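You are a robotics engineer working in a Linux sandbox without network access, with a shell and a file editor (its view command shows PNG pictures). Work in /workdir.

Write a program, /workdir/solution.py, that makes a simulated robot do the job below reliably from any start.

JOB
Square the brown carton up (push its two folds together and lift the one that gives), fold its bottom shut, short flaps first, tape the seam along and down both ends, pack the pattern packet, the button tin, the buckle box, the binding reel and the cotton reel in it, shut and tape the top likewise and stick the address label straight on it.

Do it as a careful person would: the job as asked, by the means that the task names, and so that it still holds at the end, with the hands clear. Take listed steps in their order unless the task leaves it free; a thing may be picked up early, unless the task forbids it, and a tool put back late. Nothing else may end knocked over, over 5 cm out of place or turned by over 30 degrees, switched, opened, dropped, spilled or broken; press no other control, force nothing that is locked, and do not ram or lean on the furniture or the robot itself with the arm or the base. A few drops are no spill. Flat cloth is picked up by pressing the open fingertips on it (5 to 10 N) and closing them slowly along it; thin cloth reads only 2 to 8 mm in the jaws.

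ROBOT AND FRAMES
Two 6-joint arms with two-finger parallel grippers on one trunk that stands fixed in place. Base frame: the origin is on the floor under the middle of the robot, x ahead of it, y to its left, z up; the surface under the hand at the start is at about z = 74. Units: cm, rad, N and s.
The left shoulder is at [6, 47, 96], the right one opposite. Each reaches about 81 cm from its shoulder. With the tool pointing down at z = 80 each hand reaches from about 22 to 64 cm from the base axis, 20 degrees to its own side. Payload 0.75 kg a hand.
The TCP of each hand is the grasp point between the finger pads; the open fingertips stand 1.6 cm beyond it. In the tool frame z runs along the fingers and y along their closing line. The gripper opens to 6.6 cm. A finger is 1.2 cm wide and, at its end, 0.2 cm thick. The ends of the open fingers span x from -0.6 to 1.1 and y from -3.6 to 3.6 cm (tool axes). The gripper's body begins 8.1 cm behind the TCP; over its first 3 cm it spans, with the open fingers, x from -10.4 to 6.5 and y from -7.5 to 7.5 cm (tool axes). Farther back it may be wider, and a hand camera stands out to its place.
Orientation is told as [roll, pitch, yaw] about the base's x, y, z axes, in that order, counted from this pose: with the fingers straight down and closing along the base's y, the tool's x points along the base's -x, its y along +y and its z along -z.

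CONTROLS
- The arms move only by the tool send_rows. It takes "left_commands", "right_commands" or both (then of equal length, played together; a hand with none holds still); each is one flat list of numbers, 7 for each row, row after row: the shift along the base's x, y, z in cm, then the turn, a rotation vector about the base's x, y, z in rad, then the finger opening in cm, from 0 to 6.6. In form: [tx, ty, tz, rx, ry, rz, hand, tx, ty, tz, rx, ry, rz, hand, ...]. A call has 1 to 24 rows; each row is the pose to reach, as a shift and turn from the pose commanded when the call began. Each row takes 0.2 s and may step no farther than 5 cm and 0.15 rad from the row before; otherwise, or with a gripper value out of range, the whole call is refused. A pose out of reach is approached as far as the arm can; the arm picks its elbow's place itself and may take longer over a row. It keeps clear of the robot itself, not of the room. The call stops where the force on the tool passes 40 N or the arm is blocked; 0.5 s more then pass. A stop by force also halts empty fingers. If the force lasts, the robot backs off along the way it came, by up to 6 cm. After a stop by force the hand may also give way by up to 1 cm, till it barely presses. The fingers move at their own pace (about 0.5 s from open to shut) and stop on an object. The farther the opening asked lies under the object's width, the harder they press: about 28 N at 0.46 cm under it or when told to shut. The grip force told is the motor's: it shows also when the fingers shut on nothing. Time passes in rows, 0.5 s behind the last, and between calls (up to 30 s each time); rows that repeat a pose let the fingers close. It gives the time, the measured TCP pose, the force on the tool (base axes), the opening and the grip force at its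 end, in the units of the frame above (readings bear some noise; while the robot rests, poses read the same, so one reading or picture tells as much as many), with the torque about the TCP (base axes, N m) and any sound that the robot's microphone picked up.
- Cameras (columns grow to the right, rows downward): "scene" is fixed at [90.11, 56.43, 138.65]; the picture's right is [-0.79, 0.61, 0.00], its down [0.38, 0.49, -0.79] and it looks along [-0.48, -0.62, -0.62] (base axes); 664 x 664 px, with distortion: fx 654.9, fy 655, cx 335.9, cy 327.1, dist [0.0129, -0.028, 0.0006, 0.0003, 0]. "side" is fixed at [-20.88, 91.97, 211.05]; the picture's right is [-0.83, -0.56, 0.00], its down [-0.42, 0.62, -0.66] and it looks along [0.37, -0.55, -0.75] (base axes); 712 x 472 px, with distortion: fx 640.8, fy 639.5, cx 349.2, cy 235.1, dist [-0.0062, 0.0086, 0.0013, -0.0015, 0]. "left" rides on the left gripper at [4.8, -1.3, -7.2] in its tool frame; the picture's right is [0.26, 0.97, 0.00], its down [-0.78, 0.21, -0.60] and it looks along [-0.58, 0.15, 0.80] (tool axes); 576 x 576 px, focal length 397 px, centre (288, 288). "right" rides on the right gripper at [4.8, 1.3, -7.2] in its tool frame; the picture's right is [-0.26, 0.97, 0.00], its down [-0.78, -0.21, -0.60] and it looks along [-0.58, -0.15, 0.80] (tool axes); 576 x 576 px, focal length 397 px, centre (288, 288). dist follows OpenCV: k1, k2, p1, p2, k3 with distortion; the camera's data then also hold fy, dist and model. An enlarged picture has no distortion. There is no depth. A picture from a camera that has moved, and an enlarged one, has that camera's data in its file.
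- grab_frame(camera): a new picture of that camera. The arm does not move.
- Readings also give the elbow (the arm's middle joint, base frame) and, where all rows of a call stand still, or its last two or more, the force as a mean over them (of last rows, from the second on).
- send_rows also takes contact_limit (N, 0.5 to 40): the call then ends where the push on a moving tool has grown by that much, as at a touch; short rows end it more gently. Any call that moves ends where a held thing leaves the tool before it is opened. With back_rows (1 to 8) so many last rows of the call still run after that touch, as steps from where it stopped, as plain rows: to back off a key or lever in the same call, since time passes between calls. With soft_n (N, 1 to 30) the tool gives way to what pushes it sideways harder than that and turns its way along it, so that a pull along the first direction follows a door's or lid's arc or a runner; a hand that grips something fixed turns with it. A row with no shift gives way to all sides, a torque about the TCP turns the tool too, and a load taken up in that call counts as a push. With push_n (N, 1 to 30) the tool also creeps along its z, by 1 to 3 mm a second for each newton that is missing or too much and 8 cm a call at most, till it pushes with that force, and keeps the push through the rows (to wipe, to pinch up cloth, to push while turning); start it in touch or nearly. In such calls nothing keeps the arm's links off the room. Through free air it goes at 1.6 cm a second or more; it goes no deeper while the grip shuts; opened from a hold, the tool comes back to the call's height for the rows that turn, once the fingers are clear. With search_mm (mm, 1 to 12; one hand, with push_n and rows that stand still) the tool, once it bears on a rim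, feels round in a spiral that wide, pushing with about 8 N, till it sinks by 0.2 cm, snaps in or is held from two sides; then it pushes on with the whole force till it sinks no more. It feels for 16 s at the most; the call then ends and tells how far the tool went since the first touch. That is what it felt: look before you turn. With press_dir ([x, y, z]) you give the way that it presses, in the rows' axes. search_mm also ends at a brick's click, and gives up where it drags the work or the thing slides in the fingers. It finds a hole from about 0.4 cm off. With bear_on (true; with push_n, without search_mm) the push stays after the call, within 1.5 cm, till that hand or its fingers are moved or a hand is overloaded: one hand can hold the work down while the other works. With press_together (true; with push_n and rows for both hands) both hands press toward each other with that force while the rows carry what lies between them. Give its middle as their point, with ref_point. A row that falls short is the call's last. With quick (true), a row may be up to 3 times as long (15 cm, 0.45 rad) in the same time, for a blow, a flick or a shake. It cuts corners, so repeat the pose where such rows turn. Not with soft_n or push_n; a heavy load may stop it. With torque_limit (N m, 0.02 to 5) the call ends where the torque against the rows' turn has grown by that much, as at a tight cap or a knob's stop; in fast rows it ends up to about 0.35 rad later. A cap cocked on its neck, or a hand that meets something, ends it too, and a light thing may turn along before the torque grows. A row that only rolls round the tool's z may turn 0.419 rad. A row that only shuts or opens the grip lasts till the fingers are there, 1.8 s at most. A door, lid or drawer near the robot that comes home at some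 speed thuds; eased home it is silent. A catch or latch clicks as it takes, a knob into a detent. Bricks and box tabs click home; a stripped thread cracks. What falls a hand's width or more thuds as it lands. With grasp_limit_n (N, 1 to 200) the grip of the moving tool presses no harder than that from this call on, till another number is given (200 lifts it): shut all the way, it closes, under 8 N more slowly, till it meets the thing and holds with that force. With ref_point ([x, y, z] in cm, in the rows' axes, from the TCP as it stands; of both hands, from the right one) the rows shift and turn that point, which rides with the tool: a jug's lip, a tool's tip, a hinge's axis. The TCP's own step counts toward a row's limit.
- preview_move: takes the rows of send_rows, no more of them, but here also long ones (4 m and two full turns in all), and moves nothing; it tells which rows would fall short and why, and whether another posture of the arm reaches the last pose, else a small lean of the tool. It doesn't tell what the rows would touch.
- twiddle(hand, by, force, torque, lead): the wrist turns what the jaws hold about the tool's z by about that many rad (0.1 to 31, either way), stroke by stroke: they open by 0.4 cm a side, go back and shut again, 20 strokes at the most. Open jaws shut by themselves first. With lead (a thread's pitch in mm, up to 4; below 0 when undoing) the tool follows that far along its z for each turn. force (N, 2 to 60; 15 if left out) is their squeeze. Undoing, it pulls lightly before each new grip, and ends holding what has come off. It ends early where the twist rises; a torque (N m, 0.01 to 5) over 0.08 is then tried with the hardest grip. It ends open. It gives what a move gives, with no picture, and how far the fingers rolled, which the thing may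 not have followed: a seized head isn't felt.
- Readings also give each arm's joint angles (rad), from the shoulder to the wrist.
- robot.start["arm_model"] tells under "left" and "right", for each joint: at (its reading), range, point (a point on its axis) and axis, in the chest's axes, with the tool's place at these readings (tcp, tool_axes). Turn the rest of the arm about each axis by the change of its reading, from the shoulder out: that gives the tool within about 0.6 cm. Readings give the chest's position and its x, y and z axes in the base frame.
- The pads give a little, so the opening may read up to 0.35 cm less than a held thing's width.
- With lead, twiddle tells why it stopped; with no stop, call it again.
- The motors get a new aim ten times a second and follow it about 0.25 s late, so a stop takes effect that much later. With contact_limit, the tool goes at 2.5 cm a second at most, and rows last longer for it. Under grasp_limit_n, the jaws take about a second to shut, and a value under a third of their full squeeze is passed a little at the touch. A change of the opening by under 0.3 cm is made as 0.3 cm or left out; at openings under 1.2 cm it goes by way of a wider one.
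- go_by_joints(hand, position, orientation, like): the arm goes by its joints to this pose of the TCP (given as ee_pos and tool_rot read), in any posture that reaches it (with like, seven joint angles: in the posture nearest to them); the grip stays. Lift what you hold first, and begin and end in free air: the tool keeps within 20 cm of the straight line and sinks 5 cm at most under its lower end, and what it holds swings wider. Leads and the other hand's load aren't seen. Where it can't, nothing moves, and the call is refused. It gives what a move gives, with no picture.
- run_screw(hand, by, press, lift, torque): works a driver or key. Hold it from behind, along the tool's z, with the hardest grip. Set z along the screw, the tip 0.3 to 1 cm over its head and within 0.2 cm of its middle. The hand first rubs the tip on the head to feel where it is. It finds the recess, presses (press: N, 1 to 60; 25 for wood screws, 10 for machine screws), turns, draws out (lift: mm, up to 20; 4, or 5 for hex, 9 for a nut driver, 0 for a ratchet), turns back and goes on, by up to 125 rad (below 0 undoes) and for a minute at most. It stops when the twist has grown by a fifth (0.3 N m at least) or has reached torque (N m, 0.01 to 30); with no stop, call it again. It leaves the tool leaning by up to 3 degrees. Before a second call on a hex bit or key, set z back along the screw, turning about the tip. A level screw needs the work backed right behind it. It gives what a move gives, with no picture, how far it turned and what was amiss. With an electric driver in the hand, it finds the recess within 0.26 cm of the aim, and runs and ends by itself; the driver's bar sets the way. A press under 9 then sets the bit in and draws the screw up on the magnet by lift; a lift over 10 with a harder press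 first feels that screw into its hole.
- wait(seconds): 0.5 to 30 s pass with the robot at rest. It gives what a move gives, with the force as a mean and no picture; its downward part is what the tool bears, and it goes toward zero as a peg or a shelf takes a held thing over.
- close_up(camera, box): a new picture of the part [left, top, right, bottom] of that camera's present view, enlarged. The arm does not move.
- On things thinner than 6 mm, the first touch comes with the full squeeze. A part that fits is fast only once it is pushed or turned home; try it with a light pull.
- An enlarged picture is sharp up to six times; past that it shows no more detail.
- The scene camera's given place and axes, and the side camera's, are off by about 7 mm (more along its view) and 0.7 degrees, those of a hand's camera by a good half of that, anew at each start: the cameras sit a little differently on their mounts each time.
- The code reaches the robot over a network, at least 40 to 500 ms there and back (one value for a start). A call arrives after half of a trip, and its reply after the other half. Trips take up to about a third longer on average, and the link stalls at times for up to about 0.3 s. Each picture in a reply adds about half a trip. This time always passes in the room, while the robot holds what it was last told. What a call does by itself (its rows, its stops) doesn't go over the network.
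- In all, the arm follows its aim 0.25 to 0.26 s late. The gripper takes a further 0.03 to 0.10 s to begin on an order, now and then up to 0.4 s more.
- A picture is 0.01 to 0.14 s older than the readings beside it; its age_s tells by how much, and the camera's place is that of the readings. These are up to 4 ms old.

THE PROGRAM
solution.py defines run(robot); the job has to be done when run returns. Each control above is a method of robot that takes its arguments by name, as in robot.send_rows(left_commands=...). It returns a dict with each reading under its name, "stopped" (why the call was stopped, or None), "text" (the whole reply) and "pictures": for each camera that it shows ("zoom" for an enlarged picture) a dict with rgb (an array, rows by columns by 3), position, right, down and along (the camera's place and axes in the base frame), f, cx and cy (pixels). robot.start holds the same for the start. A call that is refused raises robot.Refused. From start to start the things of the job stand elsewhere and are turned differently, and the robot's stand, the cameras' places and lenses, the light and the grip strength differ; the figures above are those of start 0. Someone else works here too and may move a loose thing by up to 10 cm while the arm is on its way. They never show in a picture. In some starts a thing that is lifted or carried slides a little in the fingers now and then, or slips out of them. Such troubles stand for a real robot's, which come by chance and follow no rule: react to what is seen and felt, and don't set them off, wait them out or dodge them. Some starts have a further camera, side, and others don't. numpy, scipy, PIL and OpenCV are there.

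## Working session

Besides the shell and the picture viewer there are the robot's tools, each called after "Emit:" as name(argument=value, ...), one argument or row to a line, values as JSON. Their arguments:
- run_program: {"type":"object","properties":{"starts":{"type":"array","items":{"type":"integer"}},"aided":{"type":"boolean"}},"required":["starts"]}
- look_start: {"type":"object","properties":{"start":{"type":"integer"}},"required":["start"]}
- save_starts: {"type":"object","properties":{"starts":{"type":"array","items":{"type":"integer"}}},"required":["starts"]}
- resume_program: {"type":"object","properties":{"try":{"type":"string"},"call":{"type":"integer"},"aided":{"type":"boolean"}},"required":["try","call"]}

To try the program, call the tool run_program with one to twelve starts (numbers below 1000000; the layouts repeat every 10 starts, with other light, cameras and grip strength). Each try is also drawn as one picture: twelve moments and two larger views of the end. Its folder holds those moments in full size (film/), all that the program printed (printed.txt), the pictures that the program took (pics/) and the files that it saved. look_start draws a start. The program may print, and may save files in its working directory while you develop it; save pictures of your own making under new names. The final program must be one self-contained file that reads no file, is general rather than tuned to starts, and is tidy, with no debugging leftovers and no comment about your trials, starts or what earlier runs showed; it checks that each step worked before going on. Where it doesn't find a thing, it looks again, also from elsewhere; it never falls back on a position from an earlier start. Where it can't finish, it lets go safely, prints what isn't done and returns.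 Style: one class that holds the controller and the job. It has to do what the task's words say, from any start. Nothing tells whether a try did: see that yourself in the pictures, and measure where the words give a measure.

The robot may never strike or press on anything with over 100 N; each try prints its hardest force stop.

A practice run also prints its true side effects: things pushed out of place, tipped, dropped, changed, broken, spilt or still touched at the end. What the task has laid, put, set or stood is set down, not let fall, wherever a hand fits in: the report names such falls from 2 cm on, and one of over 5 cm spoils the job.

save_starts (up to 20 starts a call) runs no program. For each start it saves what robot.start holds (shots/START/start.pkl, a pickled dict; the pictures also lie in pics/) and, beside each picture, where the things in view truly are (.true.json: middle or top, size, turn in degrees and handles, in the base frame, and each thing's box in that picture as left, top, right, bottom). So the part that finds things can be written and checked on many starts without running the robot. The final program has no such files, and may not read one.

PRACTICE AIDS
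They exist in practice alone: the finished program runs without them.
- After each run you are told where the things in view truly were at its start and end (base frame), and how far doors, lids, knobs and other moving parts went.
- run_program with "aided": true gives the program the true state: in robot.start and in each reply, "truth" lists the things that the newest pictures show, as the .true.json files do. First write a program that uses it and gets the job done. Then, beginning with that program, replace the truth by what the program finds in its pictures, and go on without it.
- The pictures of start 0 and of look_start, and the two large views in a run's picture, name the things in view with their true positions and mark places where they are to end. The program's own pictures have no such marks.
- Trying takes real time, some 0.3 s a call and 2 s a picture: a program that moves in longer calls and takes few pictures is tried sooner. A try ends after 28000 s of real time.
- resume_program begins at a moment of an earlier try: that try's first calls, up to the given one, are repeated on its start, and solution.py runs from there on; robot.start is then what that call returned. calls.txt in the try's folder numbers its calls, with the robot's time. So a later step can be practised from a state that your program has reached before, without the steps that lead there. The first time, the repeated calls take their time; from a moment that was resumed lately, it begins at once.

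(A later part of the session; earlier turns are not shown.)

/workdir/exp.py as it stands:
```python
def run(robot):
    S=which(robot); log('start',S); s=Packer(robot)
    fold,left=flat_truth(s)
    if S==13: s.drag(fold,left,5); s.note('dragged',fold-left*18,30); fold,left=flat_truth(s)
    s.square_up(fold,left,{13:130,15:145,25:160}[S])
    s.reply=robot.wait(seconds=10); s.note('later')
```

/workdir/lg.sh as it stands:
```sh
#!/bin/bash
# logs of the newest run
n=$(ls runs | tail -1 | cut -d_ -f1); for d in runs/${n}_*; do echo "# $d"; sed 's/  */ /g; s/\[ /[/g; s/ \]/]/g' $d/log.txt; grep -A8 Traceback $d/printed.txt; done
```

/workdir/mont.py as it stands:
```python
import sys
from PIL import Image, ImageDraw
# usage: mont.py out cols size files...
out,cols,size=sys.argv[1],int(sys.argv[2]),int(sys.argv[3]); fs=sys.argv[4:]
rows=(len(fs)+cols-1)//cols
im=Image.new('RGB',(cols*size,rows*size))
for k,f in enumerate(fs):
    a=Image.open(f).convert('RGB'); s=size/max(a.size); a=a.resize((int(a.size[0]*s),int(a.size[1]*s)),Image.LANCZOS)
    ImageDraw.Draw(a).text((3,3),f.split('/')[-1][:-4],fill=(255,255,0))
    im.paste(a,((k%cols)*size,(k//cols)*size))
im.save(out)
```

Emit:
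run_program(
  starts=[13,15,25],
  aided=true,
)

```text
start 13: the program ran to its end; ended at 48 s after 26 calls; force stops 0; side effects: none; picture: runs/021_start13/film.png
truly, at the start (base frame, cm): brown carton middle [43.0, 3.5, 74.2], turned -90.0 degrees; pattern packet middle [67.8, 29.9, 75.9], turned -129.0 degrees; brown carton inside top [38.5, 3.5, 81.8], turned -90.0 degrees; button tin middle [64.1, 39.5, 76.1], turned -133.0 degrees; buckle box middle [58.0, 32.9, 76.0], turned -141.0 degrees; binding reel middle [57.9, 45.4, 76.0], turned -133.0 degrees; cotton reel middle [51.7, 38.8, 77.4], turned -133.0 degrees; address label middle [47.5, -45.8, 82.4], turned -90.0 degrees; brown carton back bottom flap middle [34.1, -11.5, 75.1], turned to 0.0 degrees (shut 90.0, open 0.0); brown carton back wall middle [43.0, -11.5, 75.1], turned to 178.0 degrees (shut 90.0, open 0.0); brown carton front bottom flap middle [34.1, 3.5, 74.2], turned to 0.0 degrees (shut 90.0, open 0.0); brown carton left bottom flap middle [34.5, 7.0, 74.8], turned to 0.0 degrees (shut 90.0, open 0.0); brown carton left wall middle [43.0, 7.0, 74.8], turned to 2.0 degrees (shut 90.0, open 0.0); brown carton back top flap middle [51.9, -11.5, 75.1], turned to 0.0 degrees (shut 90.0, open 0.0); brown carton front top flap middle [51.9, 3.5, 74.2], turned to 0.0 degrees (shut 90.0, open 0.0); brown carton left top flap middle [51.5, 7.0, 74.8], turned to 0.0 degrees (shut 90.0, open 0.0)
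truly, at the end (base frame, cm): brown carton middle [43.7, 4.5, 74.2], turned -91.0 degrees; pattern packet middle [67.8, 29.9, 75.9], turned -129.0 degrees; brown carton inside top [39.2, 4.6, 81.8], turned -91.0 degrees; button tin middle [64.1, 39.5, 76.1], turned -133.0 degrees; buckle box middle [58.0, 32.9, 76.0], turned -141.0 degrees; binding reel middle [57.9, 45.4, 76.0], turned -133.0 degrees; cotton reel middle [51.7, 38.8, 77.4], turned -133.0 degrees; address label middle [47.5, -45.8, 82.4], turned -90.0 degrees; brown carton left wall middle [43.8, 8.0, 74.8], turned to 2.0 degrees (shut 90.0, open 0.0); brown carton left bottom flap middle [35.3, 8.2, 74.8], turned to 0.0 degrees (shut 90.0, open 0.0); brown carton left top flap middle [52.3, 7.8, 74.8], turned to 0.0 degrees (shut 90.0, open 0.0); brown carton front bottom flap middle [34.8, 4.6, 74.2], turned to 0.1 degrees (shut 90.0, open 0.0); brown carton front top flap middle [52.6, 4.3, 74.2], turned to 0.1 degrees (shut 90.0, open 0.0); red tape gun middle [44.7, -32.8, 77.8], turned 10.0 degrees; brown carton back wall middle [43.4, -10.5, 75.1], turned to 178.0 degrees (shut 90.0, open 0.0); brown carton back top flap middle [52.3, -10.7, 75.1], turned to 0.0 degrees (shut 90.0, open 0.0)
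truly, parts that move: brown carton back bottom flap turns from 90 (shut) to 0 (open) degrees: 0 at the start, 0 to 0 on the way, 0 at the end; brown carton back wall turns from 90 (shut) to 0 (open) degrees: 178 at the start, 178 to 178 on the way, 178 at the end; brown carton front bottom flap turns from 90 (shut) to 0 (open) degrees: 0 at the start, 0 to 0.1 on the way, 0.1 at the end; brown carton left bottom flap turns from 90 (shut) to 0 (open) degrees: 0 at the start, 0 to 0 on the way, 0 at the end; brown carton left wall turns from 90 (shut) to 0 (open) degrees: 2 at the start, 2 to 2 on the way, 2 at the end; brown carton back top flap turns from 90 (shut) to 0 (open) degrees: 0 at the start, 0 to 0 on the way, 0 at the end; brown carton front top flap turns from 90 (shut) to 0 (open) degrees: 0 at the start, 0 to 0.1 on the way, 0.1 at the end; brown carton left top flap turns from 90 (shut) to 0 (open) degrees: 0 at the start, 0 to 0 on the way, 0 at the end

start 15: the program ran to its end; ended at 39 s after 20 calls; force stops 0; side effects: none; picture: runs/021_start15/film.png
truly, at the start (base frame, cm): brown carton middle [37.2, 15.5, 74.2], turned -90.0 degrees; pattern packet middle [43.7, 44.4, 75.9], turned 98.0 degrees; brown carton inside top [32.7, 15.5, 81.8], turned -90.0 degrees; button tin middle [53.2, 40.4, 76.1], turned 94.0 degrees; buckle box middle [52.6, 49.4, 76.0], turned 86.0 degrees; binding reel middle [61.7, 41.0, 76.0], turned 94.0 degrees; cotton reel middle [61.2, 50.0, 77.4], turned 94.0 degrees; address label middle [51.3, -39.7, 82.4], turned -91.0 degrees; brown carton back wall middle [37.1, 0.5, 75.1], turned to 178.0 degrees (shut 90.0, open 0.0); brown carton back bottom flap middle [28.2, 0.5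, 75.1], turned to 0.0 degrees (shut 90.0, open 0.0); brown carton back top flap middle [46.0, 0.4, 75.1], turned to 0.0 degrees (shut 90.0, open 0.0); brown carton front bottom flap middle [28.3, 15.5, 74.2], turned to 0.0 degrees (shut 90.0, open 0.0); brown carton left wall middle [37.2, 19.0, 74.8], turned to 2.0 degrees (shut 90.0, open 0.0); brown carton front top flap middle [46.1, 15.4, 74.2], turned to 0.0 degrees (shut 90.0, open 0.0); brown carton left bottom flap middle [28.7, 19.0, 74.8], turned to 0.0 degrees (shut 90.0, open 0.0); brown carton left top flap middle [45.7, 18.9, 74.8], turned to 0.0 degrees (shut 90.0, open 0.0)
truly, at the end (base frame, cm): brown carton middle [36.5, 12.9, 74.2], turned -88.0 degrees; pattern packet middle [43.7, 44.4, 75.9], turned 98.0 degrees; brown carton inside top [32.0, 12.7, 81.8], turned -88.0 degrees; button tin middle [53.2, 40.4, 76.1], turned 94.0 degrees; buckle box middle [52.6, 49.4, 76.0], turned 86.0 degrees; binding reel middle [61.7, 41.0, 76.0], turned 94.0 degrees; cotton reel middle [61.2, 50.0, 77.4], turned 94.0 degrees; address label middle [51.3, -39.7, 82.4], turned -91.0 degrees; brown carton left wall middle [36.4, 16.4, 74.8], turned to 2.0 degrees (shut 90.0, open 0.0); brown carton left bottom flap middle [27.9, 16.1, 74.8], turned to 0.0 degrees (shut 90.0, open 0.0); brown carton left top flap middle [44.9, 16.7, 74.8], turned to 0.0 degrees (shut 90.0, open 0.0); brown carton front bottom flap middle [27.6, 12.5, 74.2], turned to 0.0 degrees (shut 90.0, open 0.0); brown carton front top flap middle [45.4, 13.2, 74.2], turned to 0.0 degrees (shut 90.0, open 0.0); brown carton right wall middle [37.2, -5.7, 74.4], turned to 2.0 degrees (shut 90.0, open 0.0); red tape gun middle [48.6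, -26.7, 77.8], turned 9.0 degrees; brown carton right top flap middle [45.6, -5.3, 74.4], turned to -0.0 degrees (shut 90.0, open 0.0)
truly, parts that move: brown carton back wall turns from 90 (shut) to 0 (open) degrees: 178 at the start, 178 to 178 on the way, 178 at the end; brown carton back bottom flap turns from 90 (shut) to 0 (open) degrees: 0 at the start, 0 to 0 on the way, 0 at the end; brown carton back top flap turns from 90 (shut) to 0 (open) degrees: 0 at the start, 0 to 0 on the way, 0 at the end; brown carton front bottom flap turns from 90 (shut) to 0 (open) degrees: 0 at the start, 0 to 0 on the way, 0 at the end; brown carton left wall turns from 90 (shut) to 0 (open) degrees: 2 at the start, 2 to 2 on the way, 2 at the end; brown carton front top flap turns from 90 (shut) to 0 (open) degrees: 0 at the start, 0 to 0 on the way, 0 at the end; brown carton left bottom flap turns from 90 (shut) to 0 (open) degrees: 0 at the start, 0 to 0 on the way, 0 at the end; brown carton left top flap turns from 90 (shut) to 0 (open) degrees: 0 at the start, 0 to 0 on the way, 0 at the end

start 25: the program ran to its end; ended at 49 s after 21 calls; force stops 0; side effects: none; picture: runs/021_start25/film.png
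truly, at the start (base frame, cm): brown carton middle [37.2, 15.5, 74.2], turned -90.0 degrees; pattern packet middle [43.7, 44.4, 75.9], turned 98.0 degrees; brown carton inside top [32.7, 15.5, 81.8], turned -90.0 degrees; button tin middle [53.1, 40.5, 76.1], turned 94.0 degrees; buckle box middle [52.6, 49.5, 76.0], turned 86.0 degrees; binding reel middle [61.7, 41.0, 76.0], turned 94.0 degrees; cotton reel middle [61.2, 50.0, 77.4], turned 94.0 degrees; address label middle [51.3, -39.7, 82.4], turned -91.0 degrees; brown carton back wall middle [37.1, 0.5, 75.1], turned to 178.0 degrees (shut 90.0, open 0.0); brown carton back bottom flap middle [28.2, 0.6, 75.1], turned to 0.0 degrees (shut 90.0, open 0.0); brown carton back top flap middle [46.0, 0.4, 75.1], turned to 0.0 degrees (shut 90.0, open 0.0); brown carton front bottom flap middle [28.3, 15.5, 74.2], turned to 0.0 degrees (shut 90.0, open 0.0); brown carton left wall middle [37.2, 19.0, 74.8], turned to 2.0 degrees (shut 90.0, open 0.0); brown carton front top flap middle [46.1, 15.4, 74.2], turned to 0.0 degrees (shut 90.0, open 0.0); brown carton left bottom flap middle [28.7, 19.1, 74.8], turned to 0.0 degrees (shut 90.0, open 0.0); brown carton left top flap middle [45.7, 18.9, 74.8], turned to 0.0 degrees (shut 90.0, open 0.0)
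truly, at the end (base frame, cm): brown carton middle [36.6, 13.0, 74.2], turned -88.0 degrees; pattern packet middle [43.7, 44.4, 75.9], turned 98.0 degrees; brown carton inside top [32.1, 12.9, 81.8], turned -88.0 degrees; button tin middle [53.1, 40.5, 76.1], turned 94.0 degrees; buckle box middle [52.6, 49.5, 76.0], turned 86.0 degrees; binding reel middle [61.7, 41.0, 76.0], turned 94.0 degrees; cotton reel middle [61.2, 50.0, 77.4], turned 94.0 degrees; address label middle [51.3, -39.7, 82.4], turned -91.0 degrees; brown carton left wall middle [36.5, 16.5, 74.8], turned to 2.0 degrees (shut 90.0, open 0.0); brown carton left bottom flap middle [28.0, 16.2, 74.8], turned to 0.0 degrees (shut 90.0, open 0.0); brown carton left top flap middle [44.9, 16.8, 74.8], turned to 0.0 degrees (shut 90.0, open 0.0); brown carton front bottom flap middle [27.7, 12.7, 74.2], turned to 0.0 degrees (shut 90.0, open 0.0); brown carton front top flap middle [45.4, 13.3, 74.2], turned to 0.0 degrees (shut 90.0, open 0.0); brown carton right wall middle [37.2, -5.5, 74.4], turned to 2.0 degrees (shut 90.0, open 0.0); red tape gun middle [48.6, -26.7, 77.8], turned 9.0 degrees; brown carton right top flap middle [45.6, -5.2, 74.4], turned to -0.0 degrees (shut 90.0, open 0.0)
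truly, parts that move: brown carton back wall turns from 90 (shut) to 0 (open) degrees: 178 at the start, 178 to 178 on the way, 178 at the end; brown carton back bottom flap turns from 90 (shut) to 0 (open) degrees: 0 at the start, 0 to 0 on the way, 0 at the end; brown carton back top flap turns from 90 (shut) to 0 (open) degrees: 0 at the start, 0 to 0 on the way, 0 at the end; brown carton front bottom flap turns from 90 (shut) to 0 (open) degrees: 0 at the start, 0 to 0 on the way, 0 at the end; brown carton left wall turns from 90 (shut) to 0 (open) degrees: 2 at the start, 2 to 2 on the way, 2 at the end; brown carton front top flap turns from 90 (shut) to 0 (open) degrees: 0 at the start, 0 to 0 on the way, 0 at the end; brown carton left bottom flap turns from 90 (shut) to 0 (open) degrees: 0 at the start, 0 to 0 on the way, 0 at the end; brown carton left top flap turns from 90 (shut) to 0 (open) degrees: 0 at the start, 0 to 0 on the way, 0 at the end
```

```bash
cd /workdir && ./lg.sh | grep -v '^drag' | sed 's/ B\[.*T\[[^]]*\]//'; n=$(ls runs | tail -1 | cut -d_ -f1); python3 mont.py v/m.png 4 300 $(for d in runs/${n}_*; do ls $d/pics/*zoom.png | tail -4; done)
```

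```text
# runs/021_start13
start 13
down t16 l[43.6 20.8 75.5] e[0. 0. 0.] F[-8 4 11] r[43.3 -21. 76.] e[0. 0. 0.] F[-7 -5 18] th=2 C=[43.7, 7.5, 74.2] y-91 t0 
hover t18 l[43.6 20.8 75.5] e[0. 0. 0.] F[-9 5 13] r[43.2 -20.1 76.6] e[-0.1 0.3 0.1] F[0 0 -3] th=2 C=[43.7, 7.5, 74.2] y-91 t0 
seek t20 l[43.6 20.8 75.5] e[0. 0. 0.] F[-10 5 14] r[43.9 -17.6 77.5] e[0.5 0.1 1.1] F[-6 -3 3] th=2 C=[43.7, 7.6, 74.2] y-91 t0 
[43.6 19.6 74.2] [44. -16.6 76.2]
lifted t22 l[41. 16.7 76.] e[-2.6 -4. 0.6] F[0 1 -5] r[41.3 -12.8 81.7] e[-2.7 4.3 0.4] F[0 0 -5] th=2 C=[43.7, 4.5, 74.2] y-91 t0 
41 t24 l[42.9 19.5 75.9] e[-0.7 -1.1 0.4] F[3 -3 0] r[43.6 -13.2 86.5] e[-0.4 1.1 -0.1] F[0 0 -4] th=2 C=[43.7, 4.5, 74.2] y-91 t0 
91 t27 l[42.5 9.2 86.2] e[-0.9 -0.1 -0.5] F[-5 5 -1] r[44.2 -17.5 89.7] e[0.3 1.2 0.7] F[9 4 0] th=2 C=[43.7, 4.5, 74.2] y-91 t0 
over t30 l[42.5 2.6 92.5] e[-0.8 0. -0.8] F[-5 6 -1] r[44.2 -14.9 91.4] e[0.2 0.8 1.1] F[-5 -3 -1] th=2 C=[43.7, 4.5, 74.2] y-91 t0 
back t34 l[43.2 11.3 83.2] e[-0.2 -0.1 0.3] F[1 -2 3] r[44.4 -15.9 91.1] e[0.4 0.1 0.9] F[-4 -2 -1] th=2 C=[43.7, 4.5, 74.2] y-91 t0 
free t37 l[43.1 17.5 82.1] e[-0.4 0. -0.6] F[6 -3 -4] r[44.6 -23.2 95.1] e[0.8 0.8 0.8] F[7 2 -2] th=2 C=[43.7, 4.5, 74.2] y-91 t0 
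later t48 l[43. 17.6 82.2] e[-0.5 0.1 -0.6] F[4 -2 -4] r[44.5 -23.3 95.1] e[0.7 0.7 0.9] F[4 1 -1] th=2 C=[43.7, 4.5, 74.2] y-91 t0 
# runs/021_start15
start 15
down t7 l[37.3 28.5 75.9] e[0. 0. 0.] F[-5 7 23] r[36.9 -13.1 75.5] e[0. 0. 0.] F[-2 -2 11] th=2 C=[37.2, 15.5, 74.2] y-90 t0 
hover t9 l[37.3 28.5 75.9] e[-0. 0. 0.] F[-5 6 25] r[37. -12.4 76.3] e[0.1 0.1 0.3] F[-4 -2 -1] th=2 C=[37.2, 15.5, 74.2] y-90 t0 
seek t11 l[37.3 28.5 75.9] e[-0. 0. 0.] F[-4 7 25] r[37.5 -9.9 76.7] e[0.6 -0.1 0.7] F[-5 -7 2] th=2 C=[37.0, 15.7, 74.2] y-90 t0 
[37.3 27.3 74.6] [37.6 -8.8 75.3]
lifted t13 l[35.7 25.7 76.2] e[-1.6 -2.8 0.3] F[0 1 -6] r[35.4 -6. 81.2] e[-2.2 3.4 0.8] F[0 -1 -4] th=2 C=[36.5, 12.9, 74.2] y-88 t0 
41 t15 l[36.9 27.4 76.2] e[-0.4 -0.8 0.3] F[4 -2 0] r[37. -5.6 85.4] e[-0.6 1. -0.4] F[-2 -1 -5] th=2 C=[36.5, 12.9, 74.2] y-88 t0 
91 t18 l[36.5 17.1 86.2] e[-0.7 0.1 -0.8] F[0 0 -4] r[37.9 -9.7 88.7] e[0.3 1.3 0.6] F[7 6 -2] th=2 C=[36.5, 12.9, 74.2] y-88 t0 
over t21 l[36.6 7.3 94.5] e[-0.5 0.2 -0.7] F[-5 4 0] r[38.3 -6.1 91.2] e[0.7 0.6 1.5] F[-5 -4 1] th=2 C=[36.5, 12.9, 74.2] y-88 t0 
back t25 l[37. 19. 83.6] e[-0.2 -0.1 0.3] F[0 -1 3] r[38.2 -8.1 90.1] e[0.6 0.2 0.7] F[-4 -3 -1] th=2 C=[36.5, 12.9, 74.2] y-88 t0 
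free t28 l[37. 25.1 82.8] e[-0.3 -0. -0.4] F[6 -3 -4] r[38.3 -15.5 94.2] e[0.8 0.8 0.8] F[6 5 -1] th=2 C=[36.5, 12.9, 74.2] y-88 t0 
later t39 l[36.9 25.2 82.8] e[-0.3 0. -0.4] F[4 -2 -3] r[38.2 -15.5 94.2] e[0.7 0.8 0.8] F[3 2 -1] th=2 C=[36.5, 12.9, 74.2] y-88 t0 
# runs/021_start25
start 25
down t9 l[37.2 28.6 75.9] e[0. 0. 0.] F[-5 4 19] r[36.9 -13. 75.5] e[0. 0. 0.] F[-4 -3 9] th=2 C=[37.2, 15.5, 74.2] y-90 t0 
hover t13 l[37.2 28.6 75.9] e[0. 0. -0.] F[-5 4 22] r[36.9 -12.3 76.3] e[0.1 0.1 0.3] F[-2 -1 0] th=2 C=[37.2, 15.5, 74.2] y-90 t0 
seek t15 l[37.2 28.6 75.9] e[0. 0. -0.] F[-5 4 22] r[37.5 -9.7 76.8] e[0.6 0. 0.8] F[-5 -6 2] th=2 C=[37.2, 15.5, 74.2] y-90 t0 
[37.2 27.5 74.6] [37.5 -8.6 75.5]
lifted t18 l[35.7 25.9 76.1] e[-1.5 -2.8 0.3] F[-1 1 -6] r[35.4 -5.7 81.3] e[-2.1 3.4 0.7] F[0 -1 -6] th=2 C=[36.6, 13.0, 74.2] y-88 t0 
41 t20 l[36.9 27.7 76.] e[-0.3 -0.8 0.2] F[4 -2 0] r[37. -5.4 85.6] e[-0.5 0.9 -0.4] F[-1 0 -4] th=2 C=[36.6, 13.0, 74.2] y-88 t0 
91 t24 l[36.5 17.2 86.] e[-0.6 0. -1.] F[1 0 -4] r[37.9 -9.5 89.] e[0.4 1.2 0.7] F[6 6 -1] th=2 C=[36.6, 13.0, 74.2] y-88 t0 
over t28 l[36.7 3.9 95.1] e[-0.2 0.3 -1.1] F[-5 5 1] r[38.4 -4.6 91.8] e[0.8 0.6 1.7] F[-6 -6 -1] th=2 C=[36.6, 13.0, 74.2] y-88 t0 
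back t32 l[37. 19.1 83.5] e[-0.1 -0.2 0.3] F[1 -2 4] r[38.1 -7.7 89.7] e[0.5 0.4 0.1] F[0 1 -3] th=2 C=[36.6, 13.0, 74.2] y-88 t0 
free t37 l[37.1 25.2 82.7] e[-0.1 -0.1 -0.5] F[4 -2 -6] r[38.3 -15.3 94.4] e[0.9 0.8 0.8] F[5 4 -1] th=2 C=[36.6, 13.0, 74.2] y-88 t0 
later t48 l[37. 25.3 82.7] e[-0.2 -0. -0.4] F[2 -1 -2] r[38.2 -15.4 94.4] e[0.8 0.7 0.9] F[4 4 -1] th=2 C=[36.6, 13.0, 74.2] y-88 t0 
```

View /workdir/v/m.png

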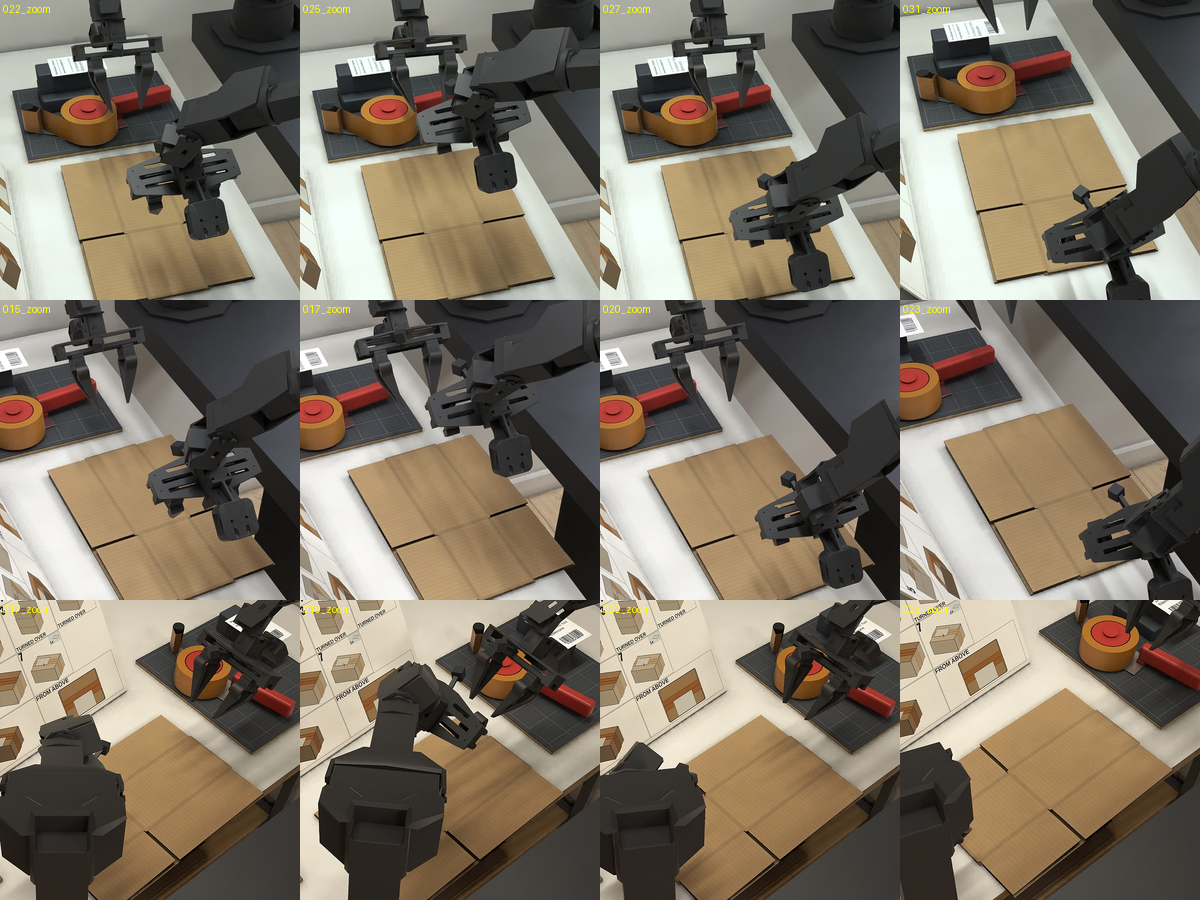

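```bash
cd /workdir && ls && wc -l src/* exp.py
```

```text
base.py
dry.py
exp.py
fake.py
fit2.py
fitk.py
geo.py
keys
kin.py
last.sh
lastn.sh
lg.sh
lib.py
log.txt
mk.sh
mkkeys.py
mont.py
pics
rec.pkl
runs
shots
solution.py
src
start0
t1.py
t2.py
t3.py
t4.py
t5.py
v
  129 src/00_head.py
  128 src/10_motion.py
   63 src/30_square.py
   44 src/90_dev.py
    6 exp.py
  370 total
```

```bash
cd /workdir && cat src/00_head.py src/10_motion.py
```

```text
"""Square a flat carton, tape its bottom, pack it, tape its top and label it, with two arms."""
import cv2
import numpy as np
from scipy.optimize import least_squares
from scipy.spatial.transform import Rotation

HANDS = ("left", "right")
UP = np.array([0.0, 0.0, 1.0])
TABLE = 74.0

# Arm: shoulder places, link lengths (cm), joint ranges (rad) and joint stiffness (N m / rad).
SHOULDER = {"left": np.array([6.0, 47.0, 96.0]), "right": np.array([6.0, -47.0, 96.0])}
MIRROR = {"left": -1.0, "right": 1.0}
UPPER_ARM, FOREARM, HAND, ELBOW_OFFSET = 30.594, 30.0, 19.97, np.arctan2(6, 30)
JOINT_RANGE = np.array([[-3.054, 3.054], [-1.815, 1.2217], [0.035, 3.1067],
                        [-3.054, 3.054], [-1.8326, 2.199], [-3.054, 3.054]])
STIFFNESS = np.array([76.0, 150.0, 230.0, 65.0, 100.0, 15.0])
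TIP, EDGE, OPEN, SPREAD = 1.6, 0.6, 6.6, 5.0

# Carton, between its creases.
LONG, WIDE, HIGH, FLAP, CARD = 22.0, 15.0, 10.0, 7.5, 0.35


def vec(*values):
    return np.array(values, float)


def unit(v):
    return np.asarray(v, float) / np.linalg.norm(v)


def sind(a):
    return np.sin(np.radians(a))


def cosd(a):
    return np.cos(np.radians(a))


def heading(a):
    """The level unit vector at an azimuth in degrees."""
    return vec(cosd(a), sind(a), 0)


def azimuth(v):
    return np.degrees(np.arctan2(v[1], v[0]))


def rotation(rotvec):
    return Rotation.from_rotvec(rotvec).as_matrix()


def turn(axis, degrees):
    return rotation(unit(axis) * np.radians(degrees))


def rotvec(R):
    return Rotation.from_matrix(R).as_rotvec()


def tool_axes(z, y):
    """Tool axes with the fingers along z and their closing line as near to y as it gets."""
    z = unit(z)
    y = unit(y - z * (y @ z))
    return np.column_stack([np.cross(y, z), y, z])


def about_y(a):
    c, s = np.cos(a), np.sin(a)
    return np.array([[c, 0, s], [0, 1, 0], [-s, 0, c]])


def about_z(a):
    c, s = np.cos(a), np.sin(a)
    return np.array([[c, -s, 0], [s, c, 0], [0, 0, 1]])


def forward(hand, q):
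    """The TCP's place and axes at the six joint angles q."""
    m = MIRROR[hand]
    waist = about_z(m * q[0])
    fore = waist @ about_y(q[1] + q[2])
    R = fore @ about_z(m * q[3]) @ about_y(q[4]) @ about_z(m * q[5])
    upper = waist @ about_y(q[1] + ELBOW_OFFSET)
    return SHOULDER[hand] + upper[:, 2] * UPPER_ARM + fore[:, 2] * FOREARM + R[:, 2] * HAND, R


def stretch(hand, p, R):
    """How far the wrist is from the shoulder with the tool at this pose."""
    return np.linalg.norm(p - R[:, 2] * HAND - SHOULDER[hand])


def postures(hand, p, R):
    """The two sets of joint angles that reach a pose, or come nearest to it."""
    m = MIRROR[hand]
    w = p - R[:, 2] * HAND - SHOULDER[hand]
    waist = np.arctan2(w[1], w[0])
    bend = np.arccos(np.clip((w @ w - UPPER_ARM ** 2 - FOREARM ** 2) / (2 * UPPER_ARM * FOREARM), -1, 0.995))
    lift = np.arctan2(np.hypot(w[0], w[1]), w[2]) - np.arctan2(FOREARM * np.sin(bend), UPPER_ARM + FOREARM * np.cos(bend))
    M = (about_z(waist) @ about_y(lift + bend)).T @ R
    roll, pitch, spin = np.arctan2(M[1, 2], M[0, 2]), np.arccos(np.clip(M[2, 2], -1, 1)), np.arctan2(M[2, 1], -M[2, 0])
    arm = [m * waist, lift - ELBOW_OFFSET, bend + ELBOW_OFFSET]
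    return (vec(*arm, m * roll, pitch, m * spin),
            vec(*arm, m * (roll - np.copysign(np.pi, roll)), -pitch, m * (spin - np.copysign(np.pi, spin))))


def room(q):
    """The least distance of a joint from the end of its range."""
    return min((q - JOINT_RANGE[:, 0]).min(), (JOINT_RANGE[:, 1] - q).min())


def nearest_posture(hand, p, R, near):
    return min(postures(hand, p, R), key=lambda q: np.abs(q - near).sum())


def jacobian(hand, q):
    """TCP travel in cm for each joint's radian."""
    p = forward(hand, q)[0]
    return np.column_stack([(forward(hand, q + 1e-5 * e)[0] - p) / 1e-5 for e in np.eye(6)])


def at_tip(point, R, edge=0.0, side=0.0):
    """The TCP pose that puts the fingertips' middle at a point, or a spot beside it along the tool's x and y."""
    return point - R @ vec(edge, side, TIP), R


class Trouble(Exception):
    """A step did not work and could not be mended."""


class Packer:
    """The controller and the job."""

    def __init__(self, robot):
        self.robot = robot
        self.reply = robot.start
        self.sent = {h: self.pose(h) for h in HANDS}
        self.aim = dict(self.sent)
        self.planned = {h: self.joints(h) for h in HANDS}
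        self.trim = {h: np.zeros(6) for h in HANDS}
        self.push = {h: np.zeros(3) for h in HANDS}
        self.gap = {h: OPEN for h in HANDS}

    # ---------------------------------------------------------------- moving the arms

    def pose(self, hand):
        axes = Rotation.from_euler("xyz", self.reply[hand + "_tool_rot"]).as_matrix() @ np.diag([-1.0, 1.0, -1.0])
        return vec(*self.reply[hand + "_ee_pos"]), axes

    def joints(self, hand):
        return np.delete(vec(*self.reply[hand + "_joint angles"]), 2)

    def tips(self, hand, edge=0.0, side=0.0):
        p, R = self.pose(hand)
        return p + R @ vec(edge, side, TIP)

    def send(self, rows, **options):
        """Play rows of (place, axes, opening) for each hand; False if the robot stopped on the way."""
        count = len(next(iter(rows.values())))
        for first in range(0, count, 24):
            commands = {}
            for h, path in rows.items():
                p0, R0 = self.sent[h]
                commands[h + "_commands"] = [float(x) for p, R, gap in path[first:first + 24]
                                             for x in (*(p - p0), *rotvec(R @ R0.T), gap)]
            self.reply = self.robot.send_rows(**commands, **options)
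            for h, path in rows.items():
                p, R, self.gap[h] = path[first:first + 24][-1]
                self.sent[h] = (p, R)
            if self.reply["stopped"]:
                for h in rows:
                    self.sent[h] = self.pose(h)
                    self.adopt(h)
                return False
        return True

    def adopt(self, hand):
        """Take the measured pose as the aim, so that the next move starts free of strain."""
        self.aim[hand], self.planned[hand] = self.pose(hand), self.joints(hand)
        self.trim[hand], self.push[hand] = np.zeros(6), np.zeros(3)

    def drive(self, plans, step=4.0, **options):
        """Pass through waypoints of (joint angles, opening, force), leading the soft joints so that they exert the force."""
        rows = {h: [] for h in plans}
        last = dict(self.sent)
        for points in zip(*plans.values()):
            goal = {}
            for h, (q, gap, force) in zip(plans, points):
                lead = jacobian(h, q).T @ force / 100 / STIFFNESS if force.any() else 0
                goal[h] = forward(h, np.clip(q + self.trim[h] + lead, JOINT_RANGE[:, 0] + 0.01, JOINT_RANGE[:, 1] - 0.01))
                self.planned[h], self.aim[h], self.push[h] = q, forward(h, q), force
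            swings = {h: rotvec(goal[h][1] @ last[h][1].T) for h in plans}
            count = int(np.ceil(max(1, *(max(np.linalg.norm(goal[h][0] - last[h][0]) / step, np.linalg.norm(swings[h]) / 0.145)
                                         for h in plans))))
            for h, (q, gap, force) in zip(plans, points):
                p0, R0 = last[h]
                rows[h] += [(p0 + (goal[h][0] - p0) * f, rotation(swings[h] * f) @ R0, gap)
                            for f in np.arange(1, count + 1) / count]
            last = goal
        return self.send(rows, **options)

    def waypoint(self, hand, near, p=None, R=None, gap=None, force=None):
        p = self.aim[hand][0] if p is None else p
        R = self.aim[hand][1] if R is None else R
        return (nearest_posture(hand, p, R, near), self.gap[hand] if gap is None else gap,
                np.zeros(3) if force is None else force)

    def follow(self, step=4.0, options=None, **paths):
        """Move one or both hands in straight lines through lists of (place, axes[, opening[, force]])."""
        plans = {}
        for h, path in paths.items():
            plans[h], near = [], self.planned[h]
            for goal in path:
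                plans[h].append(self.waypoint(h, near, *goal))
                near = plans[h][-1][0]
        return self.drive(plans, step, **(options or {}))

    def move(self, step=4.0, options=None, **goals):
        return self.follow(step, options, **{h: [goal] for h, goal in goals.items()})

    def shifted(self, hand, by, gap=None):
        return self.aim[hand][0] + by, self.aim[hand][1], gap

    def swing(self, pace=1.0, flipped=False, **goals):
        """Go to poses along straight lines of the joints, ending with the wrist bent forward unless flipped."""
        ends, count = {}, 1
        for h, (p, R, *rest) in goals.items():
            q0, q1 = self.planned[h], postures(h, p, R)[flipped]
            poses = [forward(h, q0 + (q1 - q0) * f) for f in np.linspace(0, 1, 13)]
            longest = max(max(np.linalg.norm(b[0] - a[0]) / 4.6, np.linalg.norm(rotvec(b[1] @ a[1].T)) / 0.138)
                          for a, b in zip(poses, poses[1:]))
            count = max(count, int(np.ceil(12 * longest / pace)))
            ends[h] = (q0, q1, rest[0] if rest and rest[0] is not None else self.gap[h], self.trim[h])
            self.trim[h] = np.zeros(6)
        return self.drive({h: [(q0 + (q1 - q0) * f + trim * (1 - f), gap, np.zeros(3)) for f in np.arange(1, count + 1) / count]
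                           for h, (q0, q1, gap, trim) in ends.items()}, 4.9)

    def settle(self, *hands, within=0.2, rounds=2):
        """Lead the joints until the free hands rest where they are aimed."""
        for _ in range(rounds):
            late = [h for h in hands if np.linalg.norm(self.pose(h)[0] - self.aim[h][0]) > within
                    or np.linalg.norm(rotvec(self.pose(h)[1] @ self.aim[h][1].T)) > 0.03]
            if not late:
                return
            for h in late:
                self.trim[h] = np.clip(self.trim[h] + self.planned[h] - self.joints(h), -0.15, 0.15)
            self.drive({h: [(self.planned[h], self.gap[h], self.push[h])] for h in late})

    def grip(self, hand, gap, **options):
        return self.drive({hand: [(self.planned[hand], gap, self.push[hand])]}, **options)


    def land(self, **goals):
        """Lower the fingertips to rest lightly on the table at these poses."""
        self.move(0.8, **{h: (p - UP * 0.45, R) for h, (p, R) in goals.items()})
        for h in goals:
            self.adopt(h)
```

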